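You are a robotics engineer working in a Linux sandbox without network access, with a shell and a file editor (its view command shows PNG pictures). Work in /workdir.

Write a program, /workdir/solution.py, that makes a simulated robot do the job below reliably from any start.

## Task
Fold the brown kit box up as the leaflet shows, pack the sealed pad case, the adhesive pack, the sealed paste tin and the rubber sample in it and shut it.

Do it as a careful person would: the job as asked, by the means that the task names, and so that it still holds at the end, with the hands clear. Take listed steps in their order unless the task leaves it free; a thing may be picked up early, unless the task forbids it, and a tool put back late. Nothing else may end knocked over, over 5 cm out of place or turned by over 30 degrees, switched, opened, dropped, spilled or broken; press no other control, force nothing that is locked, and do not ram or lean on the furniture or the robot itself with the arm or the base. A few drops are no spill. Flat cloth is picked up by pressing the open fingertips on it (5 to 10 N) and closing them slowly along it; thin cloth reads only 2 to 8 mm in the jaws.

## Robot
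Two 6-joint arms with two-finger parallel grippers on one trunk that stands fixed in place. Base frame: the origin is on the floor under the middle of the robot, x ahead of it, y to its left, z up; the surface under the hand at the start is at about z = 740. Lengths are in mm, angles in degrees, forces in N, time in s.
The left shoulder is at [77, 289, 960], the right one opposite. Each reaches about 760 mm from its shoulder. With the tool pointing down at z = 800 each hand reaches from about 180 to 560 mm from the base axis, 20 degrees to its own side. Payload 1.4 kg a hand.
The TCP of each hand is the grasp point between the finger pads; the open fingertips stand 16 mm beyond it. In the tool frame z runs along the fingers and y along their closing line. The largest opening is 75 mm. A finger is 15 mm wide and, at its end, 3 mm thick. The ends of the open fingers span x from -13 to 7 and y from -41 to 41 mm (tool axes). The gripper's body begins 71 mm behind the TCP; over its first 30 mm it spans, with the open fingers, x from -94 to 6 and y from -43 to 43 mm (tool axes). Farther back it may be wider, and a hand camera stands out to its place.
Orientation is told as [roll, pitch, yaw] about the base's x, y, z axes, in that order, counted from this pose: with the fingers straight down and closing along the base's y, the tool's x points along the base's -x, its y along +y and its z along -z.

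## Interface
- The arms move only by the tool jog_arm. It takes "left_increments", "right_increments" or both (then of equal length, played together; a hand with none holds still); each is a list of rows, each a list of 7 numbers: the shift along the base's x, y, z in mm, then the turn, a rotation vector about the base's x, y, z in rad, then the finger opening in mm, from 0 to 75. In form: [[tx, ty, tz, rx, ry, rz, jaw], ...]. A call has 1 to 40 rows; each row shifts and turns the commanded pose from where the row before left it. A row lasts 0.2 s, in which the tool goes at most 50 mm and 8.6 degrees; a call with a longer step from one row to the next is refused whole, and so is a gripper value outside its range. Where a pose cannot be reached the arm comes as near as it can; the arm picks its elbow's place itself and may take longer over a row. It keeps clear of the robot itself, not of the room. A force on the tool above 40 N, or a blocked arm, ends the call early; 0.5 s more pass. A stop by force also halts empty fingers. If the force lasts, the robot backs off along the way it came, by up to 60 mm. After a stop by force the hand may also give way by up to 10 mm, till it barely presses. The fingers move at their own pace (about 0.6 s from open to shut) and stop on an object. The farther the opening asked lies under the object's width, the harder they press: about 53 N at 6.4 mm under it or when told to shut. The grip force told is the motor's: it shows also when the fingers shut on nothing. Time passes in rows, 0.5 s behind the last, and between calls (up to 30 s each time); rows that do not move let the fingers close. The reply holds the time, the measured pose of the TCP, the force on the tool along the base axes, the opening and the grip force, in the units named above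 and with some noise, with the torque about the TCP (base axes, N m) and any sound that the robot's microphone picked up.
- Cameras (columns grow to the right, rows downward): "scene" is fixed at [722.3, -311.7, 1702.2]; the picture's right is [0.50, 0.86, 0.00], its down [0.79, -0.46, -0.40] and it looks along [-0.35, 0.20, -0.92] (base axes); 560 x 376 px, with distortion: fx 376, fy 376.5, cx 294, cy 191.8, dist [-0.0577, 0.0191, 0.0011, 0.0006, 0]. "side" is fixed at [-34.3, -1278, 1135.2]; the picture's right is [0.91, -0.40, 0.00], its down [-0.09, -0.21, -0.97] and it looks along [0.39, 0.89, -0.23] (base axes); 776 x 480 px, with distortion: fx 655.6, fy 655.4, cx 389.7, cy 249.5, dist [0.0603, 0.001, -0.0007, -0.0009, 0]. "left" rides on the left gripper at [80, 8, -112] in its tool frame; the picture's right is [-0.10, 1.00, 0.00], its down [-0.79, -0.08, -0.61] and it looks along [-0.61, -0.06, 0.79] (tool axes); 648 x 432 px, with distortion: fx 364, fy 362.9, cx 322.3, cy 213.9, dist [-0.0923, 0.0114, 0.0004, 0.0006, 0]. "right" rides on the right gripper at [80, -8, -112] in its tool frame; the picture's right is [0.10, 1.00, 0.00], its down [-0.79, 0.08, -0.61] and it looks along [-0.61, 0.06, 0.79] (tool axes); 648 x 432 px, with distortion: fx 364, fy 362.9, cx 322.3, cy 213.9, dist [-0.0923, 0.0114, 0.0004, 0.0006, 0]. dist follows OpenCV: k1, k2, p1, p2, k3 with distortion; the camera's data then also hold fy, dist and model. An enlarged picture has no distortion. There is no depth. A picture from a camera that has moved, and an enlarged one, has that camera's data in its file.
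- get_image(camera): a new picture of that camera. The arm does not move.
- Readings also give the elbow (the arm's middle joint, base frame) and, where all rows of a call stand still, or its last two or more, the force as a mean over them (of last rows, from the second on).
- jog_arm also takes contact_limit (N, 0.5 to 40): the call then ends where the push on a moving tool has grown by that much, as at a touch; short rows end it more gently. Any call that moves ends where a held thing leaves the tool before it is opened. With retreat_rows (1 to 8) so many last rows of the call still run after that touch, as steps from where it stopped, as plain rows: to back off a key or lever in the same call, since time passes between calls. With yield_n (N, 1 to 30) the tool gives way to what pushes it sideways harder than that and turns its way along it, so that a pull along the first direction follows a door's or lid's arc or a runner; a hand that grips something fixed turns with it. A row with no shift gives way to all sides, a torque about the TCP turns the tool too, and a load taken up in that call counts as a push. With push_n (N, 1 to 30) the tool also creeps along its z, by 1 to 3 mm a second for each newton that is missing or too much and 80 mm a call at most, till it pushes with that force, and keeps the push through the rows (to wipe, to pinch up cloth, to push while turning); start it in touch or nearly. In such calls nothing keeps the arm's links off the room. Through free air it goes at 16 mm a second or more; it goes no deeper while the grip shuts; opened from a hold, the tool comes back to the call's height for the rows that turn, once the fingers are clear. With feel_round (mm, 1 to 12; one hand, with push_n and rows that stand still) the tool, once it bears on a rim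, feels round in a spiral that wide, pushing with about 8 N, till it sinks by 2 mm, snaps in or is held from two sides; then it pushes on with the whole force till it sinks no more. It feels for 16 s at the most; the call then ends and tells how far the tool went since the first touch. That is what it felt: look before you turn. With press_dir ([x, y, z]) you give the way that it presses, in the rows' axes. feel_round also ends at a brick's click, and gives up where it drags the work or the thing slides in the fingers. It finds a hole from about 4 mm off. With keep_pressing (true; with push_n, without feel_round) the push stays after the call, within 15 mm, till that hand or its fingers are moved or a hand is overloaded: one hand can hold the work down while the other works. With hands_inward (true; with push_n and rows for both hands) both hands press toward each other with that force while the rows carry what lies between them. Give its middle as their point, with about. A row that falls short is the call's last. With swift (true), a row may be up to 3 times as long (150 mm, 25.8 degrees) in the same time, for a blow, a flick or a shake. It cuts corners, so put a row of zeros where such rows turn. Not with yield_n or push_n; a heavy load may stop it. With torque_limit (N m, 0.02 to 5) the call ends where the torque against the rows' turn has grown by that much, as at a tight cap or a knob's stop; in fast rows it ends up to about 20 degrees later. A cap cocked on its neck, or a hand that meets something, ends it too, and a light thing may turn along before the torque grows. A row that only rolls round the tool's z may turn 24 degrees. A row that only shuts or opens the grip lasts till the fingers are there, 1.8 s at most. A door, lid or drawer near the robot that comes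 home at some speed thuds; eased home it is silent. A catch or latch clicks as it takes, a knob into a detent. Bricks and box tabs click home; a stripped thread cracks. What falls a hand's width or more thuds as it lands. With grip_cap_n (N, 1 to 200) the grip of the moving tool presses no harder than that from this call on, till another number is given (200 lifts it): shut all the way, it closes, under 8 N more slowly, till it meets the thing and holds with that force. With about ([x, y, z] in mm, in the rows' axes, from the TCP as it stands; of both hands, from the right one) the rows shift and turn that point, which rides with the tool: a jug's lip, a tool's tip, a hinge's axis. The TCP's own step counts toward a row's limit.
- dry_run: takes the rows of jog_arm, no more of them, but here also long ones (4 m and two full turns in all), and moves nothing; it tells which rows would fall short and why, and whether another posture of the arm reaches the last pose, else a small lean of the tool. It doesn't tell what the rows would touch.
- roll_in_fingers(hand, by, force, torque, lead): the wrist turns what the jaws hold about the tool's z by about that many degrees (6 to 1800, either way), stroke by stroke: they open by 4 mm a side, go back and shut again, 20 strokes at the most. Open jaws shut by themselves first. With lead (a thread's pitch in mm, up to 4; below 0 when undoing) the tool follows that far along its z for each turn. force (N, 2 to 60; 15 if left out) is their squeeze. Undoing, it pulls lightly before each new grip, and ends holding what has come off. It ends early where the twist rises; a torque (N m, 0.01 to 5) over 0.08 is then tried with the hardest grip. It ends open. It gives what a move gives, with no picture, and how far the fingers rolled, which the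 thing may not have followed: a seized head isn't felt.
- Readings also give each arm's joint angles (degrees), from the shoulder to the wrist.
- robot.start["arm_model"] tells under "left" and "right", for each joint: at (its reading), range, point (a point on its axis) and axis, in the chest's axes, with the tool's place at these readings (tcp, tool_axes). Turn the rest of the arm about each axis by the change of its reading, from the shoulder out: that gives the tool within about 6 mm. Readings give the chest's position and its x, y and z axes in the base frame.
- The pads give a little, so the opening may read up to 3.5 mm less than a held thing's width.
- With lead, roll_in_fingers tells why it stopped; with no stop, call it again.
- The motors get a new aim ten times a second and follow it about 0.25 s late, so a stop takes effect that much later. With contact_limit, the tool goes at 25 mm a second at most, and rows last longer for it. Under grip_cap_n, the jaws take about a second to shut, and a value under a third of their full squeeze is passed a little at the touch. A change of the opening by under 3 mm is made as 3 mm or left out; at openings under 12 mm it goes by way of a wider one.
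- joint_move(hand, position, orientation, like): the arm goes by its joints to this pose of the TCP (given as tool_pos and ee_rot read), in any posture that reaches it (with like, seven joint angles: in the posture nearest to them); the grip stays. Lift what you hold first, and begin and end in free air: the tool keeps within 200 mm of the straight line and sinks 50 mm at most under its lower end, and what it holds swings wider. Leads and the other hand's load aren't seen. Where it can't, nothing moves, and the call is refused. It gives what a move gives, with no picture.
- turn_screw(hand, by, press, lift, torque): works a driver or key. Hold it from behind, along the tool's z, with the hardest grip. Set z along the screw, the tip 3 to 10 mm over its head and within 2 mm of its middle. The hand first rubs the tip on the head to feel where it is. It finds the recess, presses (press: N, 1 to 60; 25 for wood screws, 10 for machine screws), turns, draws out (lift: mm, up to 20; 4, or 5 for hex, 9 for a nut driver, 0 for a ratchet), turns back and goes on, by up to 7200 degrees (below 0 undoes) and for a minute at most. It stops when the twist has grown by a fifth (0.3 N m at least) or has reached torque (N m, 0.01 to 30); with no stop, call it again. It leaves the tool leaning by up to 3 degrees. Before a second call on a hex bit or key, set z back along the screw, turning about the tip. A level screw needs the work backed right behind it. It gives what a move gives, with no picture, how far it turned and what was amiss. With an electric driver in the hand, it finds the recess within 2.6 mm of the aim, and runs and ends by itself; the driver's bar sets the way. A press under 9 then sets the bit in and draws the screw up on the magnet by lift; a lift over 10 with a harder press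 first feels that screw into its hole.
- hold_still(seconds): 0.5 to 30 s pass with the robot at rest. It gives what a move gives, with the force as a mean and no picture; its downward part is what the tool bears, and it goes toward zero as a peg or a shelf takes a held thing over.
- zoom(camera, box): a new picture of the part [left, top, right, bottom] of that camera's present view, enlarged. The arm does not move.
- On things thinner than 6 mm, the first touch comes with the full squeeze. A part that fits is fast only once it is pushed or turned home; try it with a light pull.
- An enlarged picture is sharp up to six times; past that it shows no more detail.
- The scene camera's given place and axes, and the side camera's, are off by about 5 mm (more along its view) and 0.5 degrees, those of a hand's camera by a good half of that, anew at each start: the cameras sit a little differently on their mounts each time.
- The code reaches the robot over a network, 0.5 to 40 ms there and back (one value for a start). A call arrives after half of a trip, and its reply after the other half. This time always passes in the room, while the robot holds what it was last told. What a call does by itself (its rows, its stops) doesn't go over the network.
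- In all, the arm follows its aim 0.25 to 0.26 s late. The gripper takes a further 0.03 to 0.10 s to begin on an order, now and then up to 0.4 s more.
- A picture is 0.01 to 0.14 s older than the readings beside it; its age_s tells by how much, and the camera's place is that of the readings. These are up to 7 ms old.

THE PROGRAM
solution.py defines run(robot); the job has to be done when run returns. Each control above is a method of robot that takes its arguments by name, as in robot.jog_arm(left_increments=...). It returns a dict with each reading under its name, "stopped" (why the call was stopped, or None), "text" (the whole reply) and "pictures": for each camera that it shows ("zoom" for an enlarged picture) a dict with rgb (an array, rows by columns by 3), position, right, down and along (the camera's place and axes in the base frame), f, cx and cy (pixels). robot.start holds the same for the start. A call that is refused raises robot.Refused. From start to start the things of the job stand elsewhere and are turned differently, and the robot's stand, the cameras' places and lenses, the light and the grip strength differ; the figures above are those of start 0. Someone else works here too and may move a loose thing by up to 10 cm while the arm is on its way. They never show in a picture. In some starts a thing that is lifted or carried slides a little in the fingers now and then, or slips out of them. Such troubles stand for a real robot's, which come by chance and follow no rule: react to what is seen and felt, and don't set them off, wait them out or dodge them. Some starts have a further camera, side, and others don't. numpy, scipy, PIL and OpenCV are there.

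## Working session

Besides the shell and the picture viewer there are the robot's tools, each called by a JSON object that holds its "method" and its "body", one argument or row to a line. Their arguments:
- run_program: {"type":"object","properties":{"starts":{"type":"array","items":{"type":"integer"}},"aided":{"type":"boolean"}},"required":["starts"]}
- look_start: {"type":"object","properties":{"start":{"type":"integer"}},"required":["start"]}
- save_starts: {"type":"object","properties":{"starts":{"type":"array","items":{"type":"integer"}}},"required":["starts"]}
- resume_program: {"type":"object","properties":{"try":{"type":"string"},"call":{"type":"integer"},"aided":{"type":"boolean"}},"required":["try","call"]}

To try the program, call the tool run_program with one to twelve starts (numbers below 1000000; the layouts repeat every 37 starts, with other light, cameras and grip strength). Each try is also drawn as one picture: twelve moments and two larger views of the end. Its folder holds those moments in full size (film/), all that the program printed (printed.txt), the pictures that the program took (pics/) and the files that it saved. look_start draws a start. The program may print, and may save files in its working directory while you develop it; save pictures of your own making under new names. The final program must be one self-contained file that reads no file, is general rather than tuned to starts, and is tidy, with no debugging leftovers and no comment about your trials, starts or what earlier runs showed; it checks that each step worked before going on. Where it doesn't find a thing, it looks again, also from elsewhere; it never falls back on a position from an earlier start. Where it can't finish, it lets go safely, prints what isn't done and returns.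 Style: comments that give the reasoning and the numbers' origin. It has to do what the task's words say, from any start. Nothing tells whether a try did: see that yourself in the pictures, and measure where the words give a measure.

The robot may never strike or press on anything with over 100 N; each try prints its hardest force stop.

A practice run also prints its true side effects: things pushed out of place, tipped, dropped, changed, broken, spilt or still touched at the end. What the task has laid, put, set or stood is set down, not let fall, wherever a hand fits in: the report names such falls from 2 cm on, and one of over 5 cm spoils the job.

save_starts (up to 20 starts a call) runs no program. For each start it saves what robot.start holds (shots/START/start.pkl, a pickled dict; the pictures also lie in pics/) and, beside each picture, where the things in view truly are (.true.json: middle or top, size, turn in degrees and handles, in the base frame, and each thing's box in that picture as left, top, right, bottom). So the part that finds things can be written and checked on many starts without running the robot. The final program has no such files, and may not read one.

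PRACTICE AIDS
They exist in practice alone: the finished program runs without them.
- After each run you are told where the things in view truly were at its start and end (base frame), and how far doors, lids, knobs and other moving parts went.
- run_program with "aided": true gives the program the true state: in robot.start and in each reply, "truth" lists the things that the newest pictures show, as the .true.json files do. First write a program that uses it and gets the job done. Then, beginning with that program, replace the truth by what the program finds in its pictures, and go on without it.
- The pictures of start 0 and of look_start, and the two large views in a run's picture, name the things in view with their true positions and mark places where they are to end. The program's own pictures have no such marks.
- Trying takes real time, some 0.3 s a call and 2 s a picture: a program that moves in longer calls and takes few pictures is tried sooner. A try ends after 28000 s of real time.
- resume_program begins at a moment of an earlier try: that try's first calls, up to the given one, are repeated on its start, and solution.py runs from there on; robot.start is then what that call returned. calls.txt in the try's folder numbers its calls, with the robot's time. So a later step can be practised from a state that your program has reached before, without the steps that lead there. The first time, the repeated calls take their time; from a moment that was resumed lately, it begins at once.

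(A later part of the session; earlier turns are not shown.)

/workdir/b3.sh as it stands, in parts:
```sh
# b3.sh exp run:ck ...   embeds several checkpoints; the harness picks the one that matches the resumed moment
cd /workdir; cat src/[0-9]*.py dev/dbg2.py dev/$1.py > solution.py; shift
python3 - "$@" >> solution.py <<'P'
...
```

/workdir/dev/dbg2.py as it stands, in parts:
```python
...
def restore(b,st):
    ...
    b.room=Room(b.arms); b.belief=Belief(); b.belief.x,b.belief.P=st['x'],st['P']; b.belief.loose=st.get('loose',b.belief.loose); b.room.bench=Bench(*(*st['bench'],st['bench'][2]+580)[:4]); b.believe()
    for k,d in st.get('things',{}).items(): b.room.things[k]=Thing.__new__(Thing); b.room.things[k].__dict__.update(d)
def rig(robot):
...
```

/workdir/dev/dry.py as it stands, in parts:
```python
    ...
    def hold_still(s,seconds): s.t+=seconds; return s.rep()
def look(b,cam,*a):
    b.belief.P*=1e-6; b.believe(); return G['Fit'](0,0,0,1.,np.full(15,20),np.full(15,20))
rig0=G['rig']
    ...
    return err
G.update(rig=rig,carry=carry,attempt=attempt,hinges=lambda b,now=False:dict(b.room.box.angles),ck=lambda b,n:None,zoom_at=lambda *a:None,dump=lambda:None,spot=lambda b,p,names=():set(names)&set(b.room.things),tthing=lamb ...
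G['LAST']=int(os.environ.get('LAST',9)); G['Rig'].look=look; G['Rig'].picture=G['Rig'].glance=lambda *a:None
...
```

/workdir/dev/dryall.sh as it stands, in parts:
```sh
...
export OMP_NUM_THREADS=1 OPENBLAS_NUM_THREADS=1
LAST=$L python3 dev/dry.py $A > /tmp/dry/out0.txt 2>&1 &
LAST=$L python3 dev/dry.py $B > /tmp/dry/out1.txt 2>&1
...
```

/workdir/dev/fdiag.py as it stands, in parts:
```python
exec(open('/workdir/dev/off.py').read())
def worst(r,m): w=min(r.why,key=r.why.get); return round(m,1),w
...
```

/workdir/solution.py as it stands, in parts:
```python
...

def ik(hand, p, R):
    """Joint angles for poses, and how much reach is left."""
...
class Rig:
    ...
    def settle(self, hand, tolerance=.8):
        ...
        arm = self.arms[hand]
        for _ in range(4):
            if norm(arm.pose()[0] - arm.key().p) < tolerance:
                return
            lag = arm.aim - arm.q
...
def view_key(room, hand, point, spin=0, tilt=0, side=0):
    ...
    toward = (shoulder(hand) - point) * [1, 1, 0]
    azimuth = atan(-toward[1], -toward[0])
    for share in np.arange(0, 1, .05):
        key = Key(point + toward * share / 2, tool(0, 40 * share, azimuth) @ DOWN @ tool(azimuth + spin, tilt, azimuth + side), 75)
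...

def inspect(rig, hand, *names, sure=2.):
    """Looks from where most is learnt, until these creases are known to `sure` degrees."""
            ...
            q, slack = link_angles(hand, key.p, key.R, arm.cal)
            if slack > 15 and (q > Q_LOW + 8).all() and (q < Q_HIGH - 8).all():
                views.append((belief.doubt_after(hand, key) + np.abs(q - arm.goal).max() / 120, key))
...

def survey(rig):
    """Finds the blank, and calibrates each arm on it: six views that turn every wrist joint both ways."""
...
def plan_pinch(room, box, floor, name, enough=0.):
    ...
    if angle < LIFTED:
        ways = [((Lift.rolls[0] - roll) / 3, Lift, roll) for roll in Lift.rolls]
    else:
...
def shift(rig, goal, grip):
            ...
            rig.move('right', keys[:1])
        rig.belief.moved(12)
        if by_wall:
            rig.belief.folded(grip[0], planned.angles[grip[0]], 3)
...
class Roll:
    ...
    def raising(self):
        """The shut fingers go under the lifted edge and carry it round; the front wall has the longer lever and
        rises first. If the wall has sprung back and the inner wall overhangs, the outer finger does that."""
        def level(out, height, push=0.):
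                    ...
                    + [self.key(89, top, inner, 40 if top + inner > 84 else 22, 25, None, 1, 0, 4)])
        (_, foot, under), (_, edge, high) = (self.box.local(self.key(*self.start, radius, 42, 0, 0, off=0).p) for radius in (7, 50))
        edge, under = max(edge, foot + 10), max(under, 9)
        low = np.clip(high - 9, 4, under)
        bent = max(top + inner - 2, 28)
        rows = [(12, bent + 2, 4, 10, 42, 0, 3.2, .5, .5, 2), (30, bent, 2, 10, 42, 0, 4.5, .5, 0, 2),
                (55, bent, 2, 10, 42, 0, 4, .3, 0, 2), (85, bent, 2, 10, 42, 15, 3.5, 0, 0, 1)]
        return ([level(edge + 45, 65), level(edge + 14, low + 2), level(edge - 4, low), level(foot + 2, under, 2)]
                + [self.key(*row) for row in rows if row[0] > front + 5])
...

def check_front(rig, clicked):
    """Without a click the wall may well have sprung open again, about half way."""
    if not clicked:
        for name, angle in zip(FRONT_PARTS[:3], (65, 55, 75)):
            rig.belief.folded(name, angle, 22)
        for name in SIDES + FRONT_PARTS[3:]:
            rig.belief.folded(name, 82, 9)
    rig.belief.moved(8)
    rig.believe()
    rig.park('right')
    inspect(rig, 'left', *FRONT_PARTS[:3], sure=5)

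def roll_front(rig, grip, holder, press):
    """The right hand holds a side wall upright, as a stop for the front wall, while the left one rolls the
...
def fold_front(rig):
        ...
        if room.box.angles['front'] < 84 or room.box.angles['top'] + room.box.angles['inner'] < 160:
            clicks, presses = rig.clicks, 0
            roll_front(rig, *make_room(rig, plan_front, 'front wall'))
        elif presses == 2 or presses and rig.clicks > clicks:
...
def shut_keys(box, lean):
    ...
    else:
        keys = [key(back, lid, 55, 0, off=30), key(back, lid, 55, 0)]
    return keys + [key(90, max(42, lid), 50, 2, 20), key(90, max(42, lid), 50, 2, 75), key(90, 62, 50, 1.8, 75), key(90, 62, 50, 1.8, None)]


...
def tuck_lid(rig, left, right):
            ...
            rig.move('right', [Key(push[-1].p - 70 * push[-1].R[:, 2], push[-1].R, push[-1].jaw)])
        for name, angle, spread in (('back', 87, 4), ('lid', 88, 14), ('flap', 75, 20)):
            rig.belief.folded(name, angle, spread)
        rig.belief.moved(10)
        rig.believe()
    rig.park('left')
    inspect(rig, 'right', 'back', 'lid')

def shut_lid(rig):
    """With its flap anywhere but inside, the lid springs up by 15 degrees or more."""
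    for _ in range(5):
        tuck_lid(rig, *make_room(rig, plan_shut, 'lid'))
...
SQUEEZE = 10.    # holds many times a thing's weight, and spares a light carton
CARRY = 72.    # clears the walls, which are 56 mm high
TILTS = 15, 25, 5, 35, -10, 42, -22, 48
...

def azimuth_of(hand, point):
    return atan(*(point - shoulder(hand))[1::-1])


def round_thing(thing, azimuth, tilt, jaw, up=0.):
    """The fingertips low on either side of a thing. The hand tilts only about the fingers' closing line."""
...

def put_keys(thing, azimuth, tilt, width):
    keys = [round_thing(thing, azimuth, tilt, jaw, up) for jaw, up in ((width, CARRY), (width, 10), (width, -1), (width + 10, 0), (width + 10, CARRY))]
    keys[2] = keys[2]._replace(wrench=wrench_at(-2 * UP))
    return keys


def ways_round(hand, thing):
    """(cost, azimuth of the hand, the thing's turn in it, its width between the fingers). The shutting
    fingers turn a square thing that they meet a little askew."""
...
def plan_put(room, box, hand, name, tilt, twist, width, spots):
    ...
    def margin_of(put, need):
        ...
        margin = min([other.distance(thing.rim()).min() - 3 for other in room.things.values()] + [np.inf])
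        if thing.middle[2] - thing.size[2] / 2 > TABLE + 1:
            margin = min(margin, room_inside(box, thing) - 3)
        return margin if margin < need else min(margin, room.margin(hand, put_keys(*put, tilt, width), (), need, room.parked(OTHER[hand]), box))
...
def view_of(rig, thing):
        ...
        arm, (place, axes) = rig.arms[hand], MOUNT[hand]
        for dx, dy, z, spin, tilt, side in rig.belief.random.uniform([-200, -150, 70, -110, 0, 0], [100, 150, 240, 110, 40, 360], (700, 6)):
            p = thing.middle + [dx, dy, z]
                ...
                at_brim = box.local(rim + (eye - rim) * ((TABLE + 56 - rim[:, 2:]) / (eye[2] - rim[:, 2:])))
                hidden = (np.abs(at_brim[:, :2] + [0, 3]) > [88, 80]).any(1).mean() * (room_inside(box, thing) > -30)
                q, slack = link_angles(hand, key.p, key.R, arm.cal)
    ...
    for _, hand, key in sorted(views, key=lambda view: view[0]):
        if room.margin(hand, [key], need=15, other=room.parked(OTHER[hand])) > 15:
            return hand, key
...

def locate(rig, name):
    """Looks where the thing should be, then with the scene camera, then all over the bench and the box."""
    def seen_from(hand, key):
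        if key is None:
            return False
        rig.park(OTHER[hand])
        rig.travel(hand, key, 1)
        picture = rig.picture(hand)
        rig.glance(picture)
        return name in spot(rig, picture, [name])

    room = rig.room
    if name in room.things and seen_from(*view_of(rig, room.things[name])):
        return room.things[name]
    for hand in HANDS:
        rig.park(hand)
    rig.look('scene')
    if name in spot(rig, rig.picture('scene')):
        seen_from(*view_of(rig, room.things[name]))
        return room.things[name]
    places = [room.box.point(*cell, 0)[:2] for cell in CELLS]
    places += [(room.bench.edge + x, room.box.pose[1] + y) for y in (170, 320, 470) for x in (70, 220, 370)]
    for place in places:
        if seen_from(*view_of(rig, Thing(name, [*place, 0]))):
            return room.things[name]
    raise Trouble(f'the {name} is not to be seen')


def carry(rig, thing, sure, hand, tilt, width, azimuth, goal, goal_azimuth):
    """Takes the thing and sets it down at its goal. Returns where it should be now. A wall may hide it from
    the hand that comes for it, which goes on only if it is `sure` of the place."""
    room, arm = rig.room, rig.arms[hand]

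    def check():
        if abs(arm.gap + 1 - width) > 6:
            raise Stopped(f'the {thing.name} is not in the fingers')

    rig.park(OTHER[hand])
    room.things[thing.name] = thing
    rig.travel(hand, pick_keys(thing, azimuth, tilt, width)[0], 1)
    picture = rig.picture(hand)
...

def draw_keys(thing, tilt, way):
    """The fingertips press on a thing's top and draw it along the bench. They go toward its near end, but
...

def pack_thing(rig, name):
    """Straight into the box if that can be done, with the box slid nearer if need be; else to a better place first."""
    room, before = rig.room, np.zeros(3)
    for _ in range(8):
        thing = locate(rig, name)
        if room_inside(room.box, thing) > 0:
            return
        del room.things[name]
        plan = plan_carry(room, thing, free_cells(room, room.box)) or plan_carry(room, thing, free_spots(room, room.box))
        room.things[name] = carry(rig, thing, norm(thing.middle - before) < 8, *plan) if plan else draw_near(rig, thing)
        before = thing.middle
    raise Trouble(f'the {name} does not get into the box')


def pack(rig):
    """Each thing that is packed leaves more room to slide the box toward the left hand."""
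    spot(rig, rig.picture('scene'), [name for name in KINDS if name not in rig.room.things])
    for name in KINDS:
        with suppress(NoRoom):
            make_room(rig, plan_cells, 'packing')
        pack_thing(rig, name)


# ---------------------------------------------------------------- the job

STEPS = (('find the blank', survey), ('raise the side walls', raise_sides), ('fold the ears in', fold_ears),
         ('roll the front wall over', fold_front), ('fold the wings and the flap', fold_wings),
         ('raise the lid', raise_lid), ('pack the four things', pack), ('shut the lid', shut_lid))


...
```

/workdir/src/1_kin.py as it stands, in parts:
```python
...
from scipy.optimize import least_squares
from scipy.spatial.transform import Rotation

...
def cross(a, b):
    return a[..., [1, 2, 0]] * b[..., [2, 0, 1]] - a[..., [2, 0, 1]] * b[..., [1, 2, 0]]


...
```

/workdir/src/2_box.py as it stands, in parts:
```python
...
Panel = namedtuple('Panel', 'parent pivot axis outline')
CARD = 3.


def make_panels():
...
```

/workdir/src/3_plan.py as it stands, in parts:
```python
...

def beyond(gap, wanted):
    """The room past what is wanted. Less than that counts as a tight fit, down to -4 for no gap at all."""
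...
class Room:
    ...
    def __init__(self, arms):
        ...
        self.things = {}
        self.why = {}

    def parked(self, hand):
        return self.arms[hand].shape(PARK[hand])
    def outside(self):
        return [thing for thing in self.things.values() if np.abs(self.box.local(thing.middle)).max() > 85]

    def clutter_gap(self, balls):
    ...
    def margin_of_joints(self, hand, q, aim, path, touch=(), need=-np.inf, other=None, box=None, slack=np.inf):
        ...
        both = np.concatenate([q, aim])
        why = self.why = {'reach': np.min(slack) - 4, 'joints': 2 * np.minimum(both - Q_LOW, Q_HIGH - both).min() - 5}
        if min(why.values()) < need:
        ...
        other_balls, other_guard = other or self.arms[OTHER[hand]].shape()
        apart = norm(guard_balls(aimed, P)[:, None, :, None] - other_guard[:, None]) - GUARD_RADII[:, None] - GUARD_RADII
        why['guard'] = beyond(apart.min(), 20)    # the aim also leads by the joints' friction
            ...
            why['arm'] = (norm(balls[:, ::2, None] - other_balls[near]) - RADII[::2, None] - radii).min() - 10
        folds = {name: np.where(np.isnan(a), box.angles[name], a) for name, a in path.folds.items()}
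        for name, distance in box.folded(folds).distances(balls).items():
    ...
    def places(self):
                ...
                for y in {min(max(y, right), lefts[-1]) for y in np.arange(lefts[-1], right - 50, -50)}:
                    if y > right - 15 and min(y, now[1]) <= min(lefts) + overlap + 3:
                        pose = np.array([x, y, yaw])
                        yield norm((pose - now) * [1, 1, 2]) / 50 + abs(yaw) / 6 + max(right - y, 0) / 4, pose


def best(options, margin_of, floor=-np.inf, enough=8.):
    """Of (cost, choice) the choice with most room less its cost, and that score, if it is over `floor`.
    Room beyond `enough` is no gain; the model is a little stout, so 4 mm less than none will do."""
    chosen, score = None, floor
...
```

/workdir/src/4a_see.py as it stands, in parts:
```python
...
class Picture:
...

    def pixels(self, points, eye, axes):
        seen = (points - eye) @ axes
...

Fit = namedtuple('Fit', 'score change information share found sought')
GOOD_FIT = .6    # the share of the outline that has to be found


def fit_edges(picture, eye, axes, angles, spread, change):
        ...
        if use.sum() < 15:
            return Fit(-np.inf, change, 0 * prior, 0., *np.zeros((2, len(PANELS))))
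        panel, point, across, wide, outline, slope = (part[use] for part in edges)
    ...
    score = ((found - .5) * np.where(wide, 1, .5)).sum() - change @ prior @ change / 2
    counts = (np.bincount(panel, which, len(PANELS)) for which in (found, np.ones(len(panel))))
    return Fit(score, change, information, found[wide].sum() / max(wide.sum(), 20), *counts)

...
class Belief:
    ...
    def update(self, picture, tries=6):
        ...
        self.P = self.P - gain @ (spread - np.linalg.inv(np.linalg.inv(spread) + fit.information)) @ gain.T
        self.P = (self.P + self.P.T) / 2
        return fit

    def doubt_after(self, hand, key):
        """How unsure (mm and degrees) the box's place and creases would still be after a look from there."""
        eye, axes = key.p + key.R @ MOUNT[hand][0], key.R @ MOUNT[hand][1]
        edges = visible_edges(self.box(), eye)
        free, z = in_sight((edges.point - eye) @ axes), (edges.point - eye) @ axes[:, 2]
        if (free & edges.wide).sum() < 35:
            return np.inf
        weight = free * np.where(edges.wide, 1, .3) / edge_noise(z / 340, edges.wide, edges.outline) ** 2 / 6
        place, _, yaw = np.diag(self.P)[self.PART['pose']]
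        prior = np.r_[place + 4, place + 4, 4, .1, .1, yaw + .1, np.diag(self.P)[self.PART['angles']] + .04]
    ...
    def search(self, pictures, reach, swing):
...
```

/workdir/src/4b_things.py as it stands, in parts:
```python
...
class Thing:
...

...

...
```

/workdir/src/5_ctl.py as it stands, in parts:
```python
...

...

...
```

```bash
cd /workdir
cat dev/ed.py; cat > /tmp/e.py <<'E'
exec(open('/workdir/dev/ed.py').read())
import re,glob
# --- planning
sub('3_plan',"""        why = self.why = {'reach': np.min(slack) - 4, 'joints'""","""        # With the elbow nearly straight, the joints' friction alone reads as the 40 N that end a move.
        why = self.why = {'reach': (np.min(slack) - 16) / 3, 'joints'""")
sub('3_plan',"""        self.why = {}
""","""        self.why = {}
        self.random, self.unrest = np.random.default_rng(0), 0.
""")
sub('3_plan',"""        return [thing for thing in self.things.values() if np.abs(self.box.local(thing.middle)).max() > 85]
""","""        return [thing for thing in self.things.values() if not thing.packed]

    def box_is(self, box):
        \"\"\"What is packed goes along with the box.\"\"\"
        for name, thing in self.things.items():
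            if thing.packed:
                self.things[name] = thing.riding(self.box, box)
        self.box = box
""")
sub('3_plan',"""                    if y > right - 15 and min(y, now[1]) <= min(lefts) + overlap + 3:
                        pose = np.array([x, y, yaw])
                        yield norm((pose - now) * [1, 1, 2]) / 50 + abs(yaw) / 6 + max(right - y, 0) / 4, pose
""","""                    pose = np.array([x, y, yaw])
                    way = norm((pose - now) * [1, 1, 2])
                    if y > right - 15 and min(y, now[1]) <= min(lefts) + overlap + 3 and way > 12:
                        yield way / 50 + abs(yaw) / 6 + max(right - y, 0) / 4, pose
""")
s=open('/workdir/src/3_plan.py').read()
s=s[:s.index('\n\ndef best(')]+'''
    def best(self, options, margin_of, floor=-np.inf, enough=8.):
        """Of (cost, choice) the choice with most room less its cost, and that score, if it is over `floor`.
        Room beyond `enough` is no gain; the model is a little stout, so 4 mm less than none will do.
        The more has gone wrong, the more the costs are shaken, so that other ways get their turn."""
        options = [(cost + self.unrest * self.random.random(), choice) for cost, choice in options]
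        chosen, score = None, floor
        for cost, choice in sorted(options, key=lambda option: option[0]):
            if enough - cost <= score:
                break
            margin = margin_of(choice, max(min(score + cost, (score + cost) / 4), -4))
            if margin > -4 and min(margin, 4 * margin, enough) - cost > score:
                chosen, score = choice, min(margin, 4 * margin, enough) - cost
        return chosen, score
'''
open('/workdir/src/3_plan.py','w').write(s)
for f in ('7_pinch','8_ears','9_front','9b_lid','9c_pack'):
    p=f'/workdir/src/{f}.py'; L=open(p).read().split('\n'); out=[]; col=None
    for l in L:
        m=re.search(r'(?<![\w.])best\(',l)
        if m: l=l[:m.start()]+'room.'+l[m.start():]; col=m.end()
        elif col and l.startswith(' '*col): l='     '+l
        else: col=None
        out.append(l)
    open(p,'w').write('\n'.join(out))
# --- vision
sub('4a_see',"""    def pixels(self, points, eye, axes):""","""    def card(self):
        \"\"\"1 where the picture has the card's colour, -1 where it has not, 0 where it is blanked out.\"\"\"
        bright = (self.light > np.log(80)) & (self.free > 0)
        grey = np.percentile(self.tan[bright], 25) if bright.any() else 0.
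        return (2. * (np.abs(self.tan - grey - CARD_TAN) < .2) - 1).astype(np.float32) * self.free

    def pixels(self, points, eye, axes):""")
sub('4a_see',"""            bright = (picture.light > np.log(80)) & (picture.free > 0)
            grey = np.percentile(picture.tan[bright], 25) if bright.any() else 0.
            card = np.abs(picture.tan - grey - CARD_TAN) < .2
            evidence = cv2.GaussianBlur((2. * card - 1).astype(np.float32) * picture.free, (0, 0), picture.f / 90)
""","""            evidence = cv2.GaussianBlur(picture.card(), (0, 0), picture.f / 90)
""")
sub('4a_see',"""        self.P = (self.P + self.P.T) / 2
        return fit
""","""        self.P = (self.P + self.P.T) / 2
        return fit._replace(score=fit.score + self.cover(picture) / 300)    # a wall's area then counts like its outline

    def cover(self, picture):
        \"\"\"How much more card than anything else (mm2) the picture shows where the box should be.\"\"\"
        (eye, axes), box, covered = self.camera(picture), self.box(), np.zeros(picture.free.shape, np.uint8)
        for index, (R, t) in enumerate(box.frames().values()):
            rim = (MARK_PLACE[MARK_PANEL == index] + CARD / 2 * UP) @ R.T + t
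            rim = rim[(rim - eye) @ axes[:, 2] > 20]
            if len(rim) > 2:
                cv2.fillPoly(covered, [picture.pixels(rim, eye, axes).round().astype(np.int32)], 1)
        return (picture.card() * covered).sum() * ((eye[2] - TABLE) / picture.f) ** 2
""")
sub('4a_see',"""Fit = namedtuple('Fit', 'score change information share found sought')
GOOD_FIT = .6    # the share of the outline that has to be found
""","""GOOD_FIT = .6    # the share of the outline that has to be found
Fit = namedtuple('Fit', 'score change information share astray')    # `astray` marks the panels that were not found
""")
sub('4a_see',"0., *np.zeros((2, len(PANELS))))","0., np.zeros(len(PANELS), bool))")
sub('4a_see',"""    counts = (np.bincount(panel, which, len(PANELS)) for which in (found, np.ones(len(panel))))
    return Fit(score, change, information, found[wide].sum() / max(wide.sum(), 20), *counts)""","""    hits, sought = (np.bincount(panel, which, len(PANELS)) for which in (found, np.ones(len(panel))))
    return Fit(score, change, information, found[wide].sum() / max(wide.sum(), 20), (sought >= 8) & (hits < .55 * sought))""")
s=open('/workdir/src/5_ctl.py').read()
s=s[:s.index('    def believe(self)')]+'''    def believe(self):
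        self.room.box_is(self.belief.box())
        for hand, arm in self.arms.items():
            arm.cal = self.belief.x[Belief.PART[hand]]

    def look(self, camera, picture=None, states=()):
        """Brings the belief up to date with a new picture. Returns the fit, or None if the box is not seen.
        `states` are other angles that some creases may well have."""
        picture = picture or self.picture(camera)
        belief, rivals = deepcopy(self.belief), []
        fit = belief.update(picture)
        if fit.astray.any() or fit.share < .7:    # an earlier fit may have been wrong, or a crease has crept
            rival = deepcopy(self.belief)
            rival.loosen('angles', 12. * CARRIES[fit.astray].any(0) * rival.loose * (rival.x[Belief.PART['angles']] > 3))
            rivals.append((rival, 12, 12))
        for state in states:
            rivals.append((deepcopy(self.belief), 5, 2))
            for name, angle in state.items():
                rivals[-1][0].folded(name, angle, 12)
        for rival, mm, tries in rivals:
            rival.moved(mm)
            again = rival.update(picture, tries)
            if again.share >= GOOD_FIT and (again.score > fit.score + 3 or fit.share < GOOD_FIT):
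                belief, fit = rival, again
        if fit.share < GOOD_FIT:    # someone may have moved the box
            pictures = [self.picture('scene'), picture]
            belief.search(pictures, 140, 42)
            fit = [belief.update(one) for one in pictures][-1]
        if fit.share < GOOD_FIT:
            return None
        self.belief = belief
        self.believe()
        return fit
'''
open('/workdir/src/5_ctl.py','w').write(s)
sub('5_ctl',"""            self.belief.moved(15)
""","""            self.belief.moved(15)
            self.room.unrest += 1
""")
sub('5_ctl',"""        \"\"\"A new picture, with both arms blanked out of it.\"\"\"""","""        \"\"\"A new picture, with both arms and what they carry blanked out of it.\"\"\"""")
sub('5_ctl',"""            picture.hide(balls, RADII + (4 if hand == camera else 8), eye, axes)
""","""            picture.hide(balls, RADII + (4 if hand == camera else 8), eye, axes)
            if arm.carries():
                picture.hide(arm.pose()[0][None], [42], eye, axes)
""")
sub('5_ctl',"""    def placed(self, points):""","""    def carries(self):
        return self.jaw == 0 and self.gap > 13

    def placed(self, points):""")
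sub('4b_things',"""        self.axes = turn(pose[2] * UP)
""","""        self.axes, self.packed = turn(pose[2] * UP), foot > TABLE

    def riding(self, before, box):
        \"\"\"Where it is once the box that it stands in has moved.\"\"\"
        return Thing(self.name, [*box.point(*before.local(self.middle))[:2], self.pose[2] + box.pose[2] - before.pose[2]], FLOOR)
""")
sub('4b_things',"""def find_thing(picture, eye, axes, name, foot=TABLE):
    \"\"\"Fits the thing's shape to each patch by how far both reach in 24 directions. Other things of its
    colour, and the thing itself when it is partly hidden, don't fit.\"\"\"
    best = 1, None""","""def find_thing(picture, eye, axes, name, foot=TABLE, leeway=1.):
    \"\"\"Fits the thing's shape to each patch by how far both reach in 24 directions. Other things of its colour
    don't fit; nor, without more leeway, does the thing itself when it is partly hidden or lies on its side.\"\"\"
    best = leeway, None""")
sub('2_box',"CARD = 3.\n","CARD = 3.\nFLOOR = TABLE + CARD\n")
sub('9c_pack',"FLOOR = TABLE + CARD\n","")
E
python3 /tmp/e.py; grep -n -A2 'room.best' src/*.py | cut -c1-170 | head -60
```

```text
def sub(f,a,b,n=1):
    f='/workdir/'+f; s=open(f).read(); assert a in s,(f,a); open(f,'w').write(s.replace(a,b,n))
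def cut(f,a,b,new):
    f='/workdir/'+f; s=open(f).read(); i=s.index(a); j=s.index(b,i) if b else len(s); open(f,'w').write(s[:i]+new+s[j:])Traceback (most recent call last):
  File "/tmp/e.py", line 4, in <module>
    sub('3_plan',"""        why = self.why = {'reach': np.min(slack) - 4, 'joints'""","""        # With the elbow nearly straight, the joints' friction alone reads as the 40 N that end a move.
    ~~~^^^^^^^^^^^^^^^^^^^^^^^^^^^^^^^^^^^^^^^^^^^^^^^^^^^^^^^^^^^^^^^^^^^^^^^^^^^^^^^^^^^^^^^^^^^^^^^^^^^^^^^^^^^^^^^^^^^^^^^^^^^^^^^^^^^^^^^^^^^^^^^^^^^^^^^^^^^^^^^^^^^^^^^^^^^^^^^^^^^^^^^^^
            why = self.why = {'reach': (np.min(slack) - 16) / 3, 'joints'""")
            ^^^^^^^^^^^^^^^^^^^^^^^^^^^^^^^^^^^^^^^^^^^^^^^^^^^^^^^^^^^^^^^^^
  File "<string>", line 2, in sub
FileNotFoundError: [Errno 2] No such file or directory: '/workdir/3_plan'
```

```bash
cd /workdir; cat > dev/ed.py <<'E'
def _p(f): return '/workdir/'+f if '.' in f else f'/workdir/src/{f}.py'
def sub(f,a,b,n=1):
    f=_p(f); s=open(f).read(); assert a in s,(f,a); open(f,'w').write(s.replace(a,b,n))
def cut(f,a,b,new):
    f=_p(f); s=open(f).read(); i=s.index(a); j=s.index(b,i) if b else len(s); open(f,'w').write(s[:i]+new+s[j:])
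E
python3 /tmp/e.py; grep -h -A1 'room.best' src/*.py | cut -c1-100 | head -40
```

```text
    return room.best([(cost + abs(along) / 50, (kind, hand, along, flip, roll)) for cost, kind, roll
                      for hand, along, flip in product(HANDS if name == 'top' else ['right'], SPAN[n
--
    return room.best(grips, margin_of)[0]

--
    return room.best([(tilt / 15 + abs(spin) / 60 + max(220 - levers[spot], 0) / 30, (*spot, side * 
                      for spot in spots if levers[spot] > 125 for spin, tilt, toward in postures], m
--
    grip, score = room.best([(grip[2] / 10, grip) for grip in product(HANDS, (1, -1), (0, 15, 30))],
    return grip and (grip, pins[grip]), score
--
    return room.best([(abs(along) / 25 + abs(lean) / 10, (along, flip, lean))
                      for along, flip, lean in product((0, -25, -50), (1, -1), (0, -15, -30))], marg
--
    return room.best([(abs(lean) / 10 + abs(roll - 5) / 10, (along, lean, roll, spin, force))
                      for along, lean, roll, spin in product(places, (0, 10, 20, -10, -20), (0, 10, 
--
    grip, score = room.best([(abs(along + 20) / 25 + abs(lean + 12) / 8, (along, lean))
                             for along, lean in product((-15, -35, -55), (-5, -15, -28))], left_marg
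--
    left, score = room.best([(abs(lean + 10) / 10, lean) for lean in (0, -15, -30)], left_margin, fl
    if left is None:
--
    right, other = room.best([(abs(grip[0] + 30) / 10, grip) for grip in product((-22, -30, -38), (8
    return right and (left, right), min(score, other)
--
    left, score = room.best(leans, left_margin, floor)
    if left is None:
--
    right, other = room.best(leans, right_margin, floor)
    return (None if right is None else (left, right)), min(score, other)
--
    return room.best(options, margin_of)

--
    way = room.best([(cost + abs(tilt - 15) / 12 + 2 * (hand == 'right'), (hand, tilt, *grip))
                     for hand in HANDS for tilt in TILTS for cost, *grip in ways_round(hand, thing)]
--
    draw = room.best([(abs(norm((thing.middle + way - shoulder('left'))[:2]) - 460) / 20 + tilt / 20
```

```bash
cd /workdir; cat > /tmp/e.py <<'E'
exec(open('/workdir/dev/ed.py').read())
sub('4a_see',"((eye[2] - TABLE) / picture.f) ** 2","((picture.position[2] - TABLE) / picture.f) ** 2")
cut('6_job','def inspect(','def survey(','''def inspect(rig, hand, *names, sure=2., states=()):
    """Looks from where most is learnt, until these creases are known to `sure` degrees. If the first look
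    leaves one in doubt, it may be anywhere."""
    room, arm, seen = rig.room, rig.arms[hand], False
    rig.believe()
    for _ in range(4):
        middle = np.mean([room.box.crease(name)[0] for name in names] or [room.box.origin], 0) * [1, 1, 0] + TABLE * UP
        views, fit = [], None
        for dx, dy, z, spin, tilt, side in room.random.uniform([-120, -120, 75, -100, 0, 0], [80, 120, 190, 100, 40, 360], (90, 6)):
            p = middle + [dx, dy, z]
            key = Key(p, tool(azimuth_of(hand, p) + spin, tilt, side), 75)
            q, slack = link_angles(hand, key.p, key.R, arm.cal)
            if slack > 25 and (q > Q_LOW + 8).all() and (q < Q_HIGH - 8).all():
                views.append((rig.belief.doubt_after(hand, key) + np.abs(q - arm.goal).max() / 120, key))
        for _, key in sorted(views, key=lambda view: view[0]):
            if room.margin(hand, [key], need=10) > 10 and rig.route(hand, key)[0] > 0:
                rig.travel(hand, key, 1)
                fit = rig.look(hand, states=states)
                break
        if fit and all(rig.belief.doubt(name) < sure and (seen or not fit.astray[list(PANELS).index(name)]) for name in names):
            return
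        seen = seen or fit is not None
        states = states or [{name: angle} for name in names for angle in (5, 30, 55, 80, 105)]
    if not seen:
        raise Trouble('the box is not to be seen')


def recognise(rig, hand, names, rows, sure):
    """After work that may have ended anywhere along these rows of angles. The scene camera looks first,
    so that the hand knows what to keep clear of."""
    states = [dict(zip(names, row)) for row in rows]
    rig.believe()
    for parked in (OTHER[hand], hand):
        rig.park(parked)
    rig.look('scene', states=states)
    inspect(rig, hand, *names, sure=sure, states=states)


def spot(rig, picture, names=KINDS, leeway=1.):
    """Notes where the things in this picture lie, and returns their names. Where one lies, the leaflet does not stand."""
    found, room = set(), rig.room
    for name in names:
        thing = find_thing(picture, *rig.belief.camera(picture), name, TABLE, leeway)
        if thing is not None:
            if np.abs(room.box.local(thing.middle)).max() < 88:
                thing = find_thing(picture, *rig.belief.camera(picture), name, FLOOR, 2 * leeway) or thing
            room.things[name] = thing
            behind = thing.rim()[thing.rim()[:, 0] > room.bench.back - 5, 1].min(initial=np.inf)
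            room.bench = room.bench._replace(end=np.clip(behind - 15, room.bench.right + 510, room.bench.end))
            found.add(name)
    return found


''')
sub('9c_pack','''def azimuth_of(hand, point):
    return atan(*(point - shoulder(hand))[1::-1])


''','')
sub('1_kin','''def ik(hand''','''def azimuth_of(hand, point):
    return atan(*(point - shoulder(hand))[1::-1])


def ik(hand''')
sub('6_job',"""    azimuth = atan(-toward[1], -toward[0])
""","""    azimuth = azimuth_of(hand, point)
""")
sub('7_pinch',"((Lift.rolls[0] - roll) / 3, Lift, roll)","((Lift.rolls[0] - roll) ** 2 / 27, Lift, roll)")
# front
sub('9_front',"""        (_, foot, under), (_, edge, high) = (self.box.local(self.key(*self.start, radius, 42, 0, 0, off=0).p) for radius in (7, 50))
        edge, under = max(edge, foot + 10), max(under, 9)
        low = np.clip(high - 9, 4, under)
""","""        (_, foot, under), (_, edge, high) = (self.box.local(self.key(*self.start, radius, 42, 0, 0, off=0).p) for radius in (7, 50))
        edge, low = max(edge, foot + 10), np.clip(high - 9, 4, max(under, 9))
""")
sub('9_front',"level(foot + 2, under, 2)]","level(max(edge - 16, foot + 2), low + 8, 2.5)]")
sub('9_front',"""        \"\"\"The shut fingers go under the lifted edge and carry it round; the front wall has the longer lever and
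        rises first. If the wall has sprung back and the inner wall overhangs, the outer finger does that.\"\"\"""","""        \"\"\"The shut fingers go under the lifted edge and rise at once, or their tips would dig into the bench.
        They carry it round; the front wall has the longer lever and stands up first. If the wall has sprung
        back and the inner wall overhangs, the outer finger does that.\"\"\"""")
cut('9_front','def check_front(','def roll_front(','''def check_front(rig, clicked):
    """Without a click the wall may well have sprung open again, and the side walls with it."""
    if not clicked:
        for name in SIDES + FRONT_PARTS[3:]:
            rig.belief.folded(name, 82, 9)
    rig.belief.moved(8)
    recognise(rig, 'left', FRONT_PARTS[:3], ((0, 15, 0), (15, 30, 8), (42, 30, 15), (50, 48, 45), (70, 55, 78), (90, 78, 102)), 6)


''')
sub('9_front',"""            clicks, presses = rig.clicks, 0
            roll_front(""","""            if room.box.angles['front'] < 20:    # a try that failed may have pushed an ear out
                fold_ears(rig)
            clicks, presses = rig.clicks, 0
            roll_front(""")
# lid
sub('9b_lid',"""        rig.belief.moved(12)
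    inspect(rig, 'left', 'back', 'lid', sure=3)""","""        rig.belief.moved(12)
        recognise(rig, 'left', LID_PARTS[:2], ((0, 0), (20, 5), (40, 5), (58, 15)), 3)""")
sub('9b_lid',"""        keys = [key(back, lid, 55, 0, off=30), key(back, lid, 55, 0)]
    return keys + [""","""        keys = [key(back, lid, 55, 0, off=30), key(back, lid, 55, 0)]
    keys.insert(0, keys[0]._replace(p=keys[0].p - 45 * keys[0].R[:, 2]))
    return keys + [""")
cut('9b_lid',"        for name, angle, spread in (('back', 87, 4)",'\n\ndef shut_lid','''            for name, angle, spread in (('back', 87, 4), ('lid', 88, 14), ('flap', 75, 20)):
                rig.belief.folded(name, angle, spread)
        rig.belief.moved(10)
        recognise(rig, 'right', LID_PARTS[:2], ((40, 5), (52, 25), (70, 40), (85, 58), (88, 76), (88, 94)), 2)
''')
sub('9z_run',"""    for _ in range(4):
        try:
""","""    for tried in range(4):
        rig.room.unrest = 2. * tried
        try:
""")
# packing
sub('9c_pack',"CARRY = 72.    # clears the walls, which are 56 mm high","CARRY = 95.    # the walls are 56 mm high, the moving arm may dip by 15 mm, and a thing may slide in the fingers")
cut('9c_pack','def put_keys(','def ways_round(','''def put_keys(thing, azimuth, tilt, width):
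    """High over its place, below the brim, nearly down, pressed down, let go, and away."""
    keys = [round_thing(thing, azimuth, tilt, width + wider, up) for wider, up in ((0, CARRY), (0, 34), (0, 10), (0, -1), (10, 0), (10, CARRY))]
    keys[3] = keys[3]._replace(wrench=wrench_at(-2 * UP))
    return keys


''')
sub('9c_pack',"        if thing.middle[2] - thing.size[2] / 2 > TABLE + 1:\n","        if thing.packed:\n")
sub('9c_pack',"rig.belief.random.uniform","room.random.uniform")
sub('9c_pack',".any(1).mean() * (room_inside(box, thing) > -30)",".any(1).mean() * thing.packed")
sub('9c_pack',"if slack > 15 and","if slack > 25 and")
sub('9c_pack',"need=15, other=room.parked(OTHER[hand])) > 15","need=10, other=room.parked(OTHER[hand])) > 10")
cut('9c_pack','def locate(','def draw_keys(','''def locate(rig, name):
    """Looks where the thing should be, then with the scene camera, then all over the box and the bench.
    If nothing there has its shape, it may have toppled, and its colour has to do."""
    def seen_at(thing, leeway):
        hand, key = view_of(rig, thing)
        if key is None:
            return False
        rig.park(OTHER[hand])
        rig.travel(hand, key, 1)
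        picture = rig.picture(hand)
        if thing.packed:
            find_box(rig, hand, picture)
        return spot(rig, picture, [name], leeway)

    room = rig.room
    for leeway in (1, 4):
        if name in room.things and seen_at(room.things[name], leeway):
            return room.things[name]
        for hand in HANDS:
            rig.park(hand)
        picture = rig.picture('scene')
        rig.look('scene', picture)
        if name in spot(rig, picture):
            seen_at(room.things[name], 1)
            return room.things[name]
        places = [Thing(name, [*room.box.point(*cell, 0)[:2], 0], FLOOR) for cell in CELLS]
        places += [Thing(name, [room.bench.edge + x, room.box.pose[1] + y, 0]) for y in (170, 320, 470) for x in (70, 220, 370)]
        if any(seen_at(place, leeway) for place in places):
            return room.things[name]
    raise Trouble(f'the {name} is not to be seen')


def find_box(rig, hand, picture):
    """From close by, a hand's camera may not see enough of the outline."""
    rig.belief.moved(3)
    if not (rig.look(hand, picture) or rig.look('scene')):
        raise Stopped('the box is not to be seen')


def hold_on(rig, hand, key, *pace, **settings):
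    """A move with the fingers shut on a thing, which has to be there at its end."""
    rig.move(hand, [key._replace(jaw=0)], *pace, **settings)
    if not rig.arms[hand].carries():
        raise Stopped('nothing is in the fingers')


def put_down(rig, hand, keys):
    """Lets go only of a thing that stands in its place; one that lands on something on the way is lifted again."""
    arm = rig.arms[hand]
    hold_on(rig, hand, keys[0], 16)
    for key in keys[1:3]:
        hold_on(rig, hand, key, 8, rest=1)
        if arm.pose()[0][2] > key.p[2] + 12:
            hold_on(rig, hand, keys[0])
            raise Stopped('something is in the way')
    rig.settle(hand, 1.5)
    hold_on(rig, hand, keys[3], 3, rest=2)
    arm.jaw = keys[4].jaw
    rig.move(hand, keys[4:5], rest=3)
    rig.move(hand, keys[5:], 10)


def give_up(rig, hand, keys):
    """Takes what the hand still holds back to where it came from, or else lowers it until it stands."""
    arm = rig.arms[hand]
    with suppress(Stopped):
        if arm.carries():
            p, R = arm.key()[:2]
            hold_on(rig, hand, Key(np.r_[p[:2], keys[0].p[2]], R, 0))
            put_down(rig, hand, keys)
            return
    with suppress(Stopped):
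        if arm.carries():
            p, R = arm.key()[:2]
            hold_on(rig, hand, Key(np.r_[p[:2], TABLE + 8], R, 0), 5, contact_limit=15)
    rig.escape(hand, keys[-1].jaw)


def carry(rig, thing, sure, hand, tilt, width, azimuth, goal, goal_azimuth):
    """Takes the thing and sets it down at its goal. Returns where it should be now. A wall may hide it from
    the hand that comes for it, which goes on only if it is `sure` of the place."""
    room, arm, planned = rig.room, rig.arms[hand], rig.room.box
    rig.park(OTHER[hand])
    room.things[thing.name] = thing
    rig.travel(hand, pick_keys(thing, azimuth, tilt, width)[0], 1)
    if not spot(rig, rig.picture(hand), [thing.name]) and not sure:
        return thing
    seen = room.things.pop(thing.name)
    twist = 0 if KINDS[thing.name].round else wrap(2 * (seen.pose[2] - thing.pose[2])) / 2
    if norm(seen.middle - thing.middle) > 15 or abs(twist) > 12:
        return seen
    pick = pick_keys(seen, azimuth + twist, tilt, width)
    try:
        rig.move(hand, pick[1:2], 16, rest=1)
        rig.move(hand, pick[2:3], 8, rest=1)
        rig.settle(hand)
        arm.jaw = 0
        hold_on(rig, hand, pick[3], rest=6, grip_cap_n=SQUEEZE)
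        if arm.gap > width + 5:
            arm.jaw = 75
            raise Stopped(f'the {thing.name} lies askew in the fingers')
        hold_on(rig, hand, pick[4], rest=1)
        hold_on(rig, hand, put_keys(goal, goal_azimuth, tilt, width)[0], 16, rest=1)
        if goal.packed:
            find_box(rig, hand, rig.picture(hand))
            if norm(room.box.local(goal.middle) - planned.local(goal.middle)) > 15:
                raise Stopped('the box has moved')
            goal = goal.riding(planned, room.box)
        put_down(rig, hand, put_keys(goal, goal_azimuth, tilt, width))
        return goal
    except Stopped as stop:
        print('Backing off.', stop)
        room.unrest += 1
        held, below = arm.carries(), arm.pose()[0]
        give_up(rig, hand, put_keys(seen, azimuth + twist, tilt, width))
        return seen if held else Thing(thing.name, [*below[:2], seen.pose[2]])


''')
cut('9c_pack','def pack_thing(',None,'''def pack_thing(rig, name):
    """Straight into the box if that can be done, with the box slid nearer if need be; else to a better place first."""
    room, before, slid = rig.room, np.zeros(3), False
    for _ in range(9):
        thing = locate(rig, name)
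        if thing.packed and room_inside(room.box, thing) > 0:
            return
        del room.things[name]
        plan = plan_carry(room, thing, free_cells(room, room.box))
        if plan is None and (thing.packed or not slid):
            room.things[name], slid = thing, True
            if thing.packed:    # too close to a wall for the fingers; the lid may yet push it aside
                return
            with suppress(NoRoom):
                make_room(rig, plan_cells, 'packing')
            continue
        plan = plan or plan_carry(room, thing, free_spots(room, room.box))
        room.things[name] = carry(rig, thing, norm(thing.middle - before) < 8, *plan) if plan else draw_near(rig, thing)
        before = thing.middle
    raise Trouble(f'the {name} does not get into the box')


def pack(rig):
    spot(rig, rig.picture('scene'), [name for name in KINDS if name not in rig.room.things])
    with suppress(NoRoom):
        make_room(rig, plan_cells, 'packing')
    for name in KINDS:
        pack_thing(rig, name)
''')
sub('dev/dry.py',"def look(b,cam,*a):","def look(b,cam,*a,**k):")
sub('dev/dry.py',"np.full(15,20),np.full(15,20))","np.zeros(15,bool))")
sub('dev/dry.py',"spot=lambda b,p,names=():","spot=lambda b,p,names=(),l=1:")
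sub('dev/dbg2.py',"b.room.things[k].__dict__.update(d)","b.room.things[k].__dict__.update({'packed':d['middle'][2]-d['size'][2]/2>741,**d})")
sub('dev/off.py',"b.room.things[k].__dict__.update(d)","b.room.things[k].__dict__.update({'packed':d['middle'][2]-d['size'][2]/2>741,**d})")
E
python3 /tmp/e.py; sh b3.sh f1; grep -n 'glance\|set_down' solution.py; cd /tmp/dry; OMP_NUM_THREADS=1 python3 -m cProfile -o /tmp/p.out /workdir/dev/dry.py 17 2>&1 | tail -5; python3 -c "
import pstats; pstats.Stats('/tmp/p.out').sort_stats('tottime').print_stats(14)" | cut -c1-150 | tail -20
```

```text
17 DONE front=90 top=90 inner=90 back=87 lid=88 flap=75 near=90 nfe=90 nbe=94 nw=86 far=90 ffe=90 fbe=94 fw=90
   cpu 200 sim 1028
   Ordered by: internal time
   List reduced from 2772 to 14 due to restriction <14>

   ncalls  tottime  percall  cumtime  percall filename:lineno(function)
    14509   54.356    0.004  125.825    0.009 /workdir/solution.py:412(margin_of_joints)
   320025   31.236    0.000   31.236    0.000 {built-in method numpy._core._multiarray_umath.c_einsum}
   463988   13.719    0.000   13.719    0.000 {method 'reduce' of 'numpy.ufunc' objects}
  1127031    9.615    0.000    9.615    0.000 /workdir/solution.py:64(turn)
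    68393    8.488    0.000   16.125    0.000 /workdir/solution.py:261(frames)
   141647    7.333    0.000   38.747    0.000 /workdir/solution.py:56(norm)
   464319    7.262    0.000    7.262    0.000 /workdir/solution.py:60(cross)
     4658    7.122    0.002   15.843    0.003 /workdir/solution.py:277(distances)
    69567    4.828    0.000   16.088    0.000 /workdir/solution.py:117(fk)
     1506    3.728    0.002    6.222    0.004 /workdir/solution.py:549(visible_edges)
    29300    3.473    0.000   12.471    0.000 /workdir/solution.py:318(arm_balls)
     2728    2.165    0.001    2.250    0.001 /workdir/solution.py:444(leftmost)
```

```bash
cd /workdir; cat > /tmp/e.py <<'E'
exec(open('/workdir/dev/ed.py').read())
sub('1_kin',"from scipy.spatial.transform","from scipy.spatial.distance import cdist\nfrom scipy.spatial.transform")
cut('3_plan',"        apart = norm(guard_balls","        folds = {name: np.where","""        why['guard'] = beyond(least_gap(guard_balls(aimed, P), other_guard, GUARD_RADII), 20)    # the aim also leads by the joints' friction
        if why['guard'] < need:
            return why['guard']
        why['arm'] = least_gap(balls, other_balls, RADII) - 10
""")
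sub('3_plan',"def beyond(","""def least_gap(one, other, radii):
    \"\"\"Between two arms' balls, each at several poses. Only balls near the other arm's are paired.\"\"\"
    def near(own, to):
        keep = ((own > to.min((0, 1)) - 180) & (own < to.max((0, 1)) + 180)).all(-1) & (radii > 3)
        return own[keep], np.broadcast_to(radii, keep.shape)[keep]

    (a, a_radii), (b, b_radii) = near(one, other), near(other, one)
    return ((cdist(a, b) - b_radii).min(1, initial=np.inf) - a_radii).min(initial=np.inf)


def beyond(""")
sub('1_kin',"""    return a[..., [1, 2, 0]] * b[..., [2, 0, 1]] - a[..., [2, 0, 1]] * b[..., [1, 2, 0]]
""","""    return a.take(NEXT, -1) * b.take(LAST, -1) - a.take(LAST, -1) * b.take(NEXT, -1)
""".replace('NEXT','(1, 2, 0)').replace('LAST','(2, 0, 1)'))
E
python3 /tmp/e.py; python3 - <<'E'
exec(open('/workdir/dev/off.py').read())
print(len(RADII),(RADII>3).sum(),np.sort(RADII[:len(FINGER)]))
E
sh b3.sh f1; cd /tmp/dry; OMP_NUM_THREADS=1 python3 -m cProfile -o /tmp/p.out /workdir/dev/dry.py 17 2>&1 | tail -1; python3 -c "
import pstats; pstats.Stats('/tmp/p.out').sort_stats('cumtime').print_stats(45)" | cut -c1-110 | grep solution | tail -32
```

```text
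124 92 [ 1.4  1.4  1.4  1.8  1.8  1.8  1.8  2.2  2.2  2.2  2.2  2.7  2.7  2.7  2.7  2.7  3.2  3.2  3.2  3.2  3.2  3.8  3.8  3.8  3.8  3.8  3.8  5.3  5.3  5.3  5.3  5.3  7.   7.   7.   7.   7.   9.   9.
  9.   9.  12.  12.  12.  12.  12. ]
   cpu 80 sim 1028
     4758    0.094    0.000   21.203    0.004 /workdir/solution.py:1446(margin_of)
    14509    0.610    0.000   20.425    0.001 /workdir/solution.py:423(margin_of_joints)
        5    0.000    0.000   15.366    3.073 /workdir/solution.py:1579(raise_panel)
        1    0.000    0.000   14.919   14.919 /workdir/solution.py:1595(fold_wings)
        1    0.000    0.000   13.713   13.713 /workdir/solution.py:1588(raise_sides)
    69567    3.917    0.000   12.191    0.000 /workdir/solution.py:118(fk)
        1    0.000    0.000   12.154   12.154 /workdir/solution.py:2498(pack)
    65853    6.124    0.000   11.838    0.000 /workdir/solution.py:262(frames)
     9676    0.219    0.000   11.433    0.001 /workdir/solution.py:921(shape)
     1888    0.083    0.000   10.949    0.006 /workdir/solution.py:1616(ear_keys)
     9013    0.025    0.000   10.860    0.001 /workdir/solution.py:392(parked)
    24544    0.230    0.000   10.419    0.000 /workdir/solution.py:1626(key)
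       24    0.001    0.000   10.399    0.433 /workdir/solution.py:2633(g)
    29300    2.783    0.000    9.649    0.000 /workdir/solution.py:319(arm_balls)
        1    0.000    0.000    9.389    9.389 /workdir/solution.py:1941(fold_front)
       29    0.062    0.002    8.406    0.290 /workdir/solution.py:1171(inspect)
        4    0.000    0.000    8.180    2.045 /workdir/solution.py:2476(pack_thing)
        9    0.000    0.000    7.858    0.873 /workdir/solution.py:1856(plan_front)
       81    0.002    0.000    7.856    0.097 /workdir/solution.py:1857(left_margin)
  1088931    6.939    0.000    6.939    0.000 /workdir/solution.py:65(turn)
      102    0.009    0.000    6.600    0.065 /workdir/solution.py:1639(plan_pin)
     1506    0.160    0.000    6.467    0.004 /workdir/solution.py:745(doubt_after)
     2118    2.705    0.001    6.466    0.003 /workdir/solution.py:278(distances)
    34191    0.190    0.000    6.465    0.000 /workdir/solution.py:272(crease)
     2920    0.027    0.000    6.415    0.002 /workdir/solution.py:1641(margin_of)
       93    0.006    0.000    6.250    0.067 /workdir/solution.py:2217(plan_put)
     1408    0.028    0.000    6.211    0.004 /workdir/solution.py:2219(margin_of)
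     4758    0.014    0.000    6.102    0.001 /workdir/solution.py:1321(keys)
        7    0.001    0.000    6.092    0.870 /workdir/solution.py:2250(plan_carry)
      773    0.007    0.000    6.083    0.008 /workdir/solution.py:2252(margin_of)
    14178    1.215    0.000    6.073    0.000 /workdir/solution.py:360(between)
    28175    0.552    0.000    5.968    0.000 /workdir/solution.py:176(link_angles)
```

```bash
cd /workdir; python3 - <<'E'
exec(open('/workdir/dev/ed.py').read())
sub('3_plan',".all(-1) & (radii > 3)",".all(-1)")
E
sh b3.sh f1; timeout 570 sh dev/dryall.sh 9 18 22 35 36 30 1 23 29 25 27
```

```text
18 DONE front=90 top=90 inner=90 back=87 lid=88 flap=75 near=90 nfe=90 nbe=94 nw=88 far=90 ffe=90 fbe=94 fw=88    cpu 53 sim 1011
35 DONE front=90 top=90 inner=90 back=87 lid=88 flap=75 near=90 nfe=90 nbe=94 nw=88 far=90 ffe=90 fbe=94 fw=88    cpu 61 sim 1009
30 [put_aside] DONE front=90 top=90 inner=90 back=87 lid=88 flap=75 near=90 nfe=90 nbe=94 nw=86 far=90 ffe=90 fbe=94 fw=90    cpu 120 sim 1013
23 DONE front=90 top=90 inner=90 back=87 lid=88 flap=75 near=90 nfe=90 nbe=94 nw=86 far=90 ffe=90 fbe=94 fw=90    cpu 97 sim 1006
25 DONE front=90 top=90 inner=90 back=87 lid=88 flap=75 near=90 nfe=90 nbe=94 nw=86 far=90 ffe=90 fbe=94 fw=90    cpu 70 sim 1007
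22 STOP raise the lid the box is not to be seen    cpu 41 sim 780
36 STOP pack the four things the rubber sample is out of reach    cpu 74 sim 992
1 DONE front=90 top=90 inner=90 back=87 lid=88 flap=75 near=90 nfe=90 nbe=94 nw=86 far=90 ffe=90 fbe=94 fw=90    cpu 82 sim 1018
29 DONE front=90 top=90 inner=90 back=87 lid=88 flap=75 near=90 nfe=90 nbe=94 nw=90 far=90 ffe=90 fbe=94 fw=90    cpu 51 sim 933
27 STOP raise the lid the box is not to be seen    cpu 81 sim 740
```

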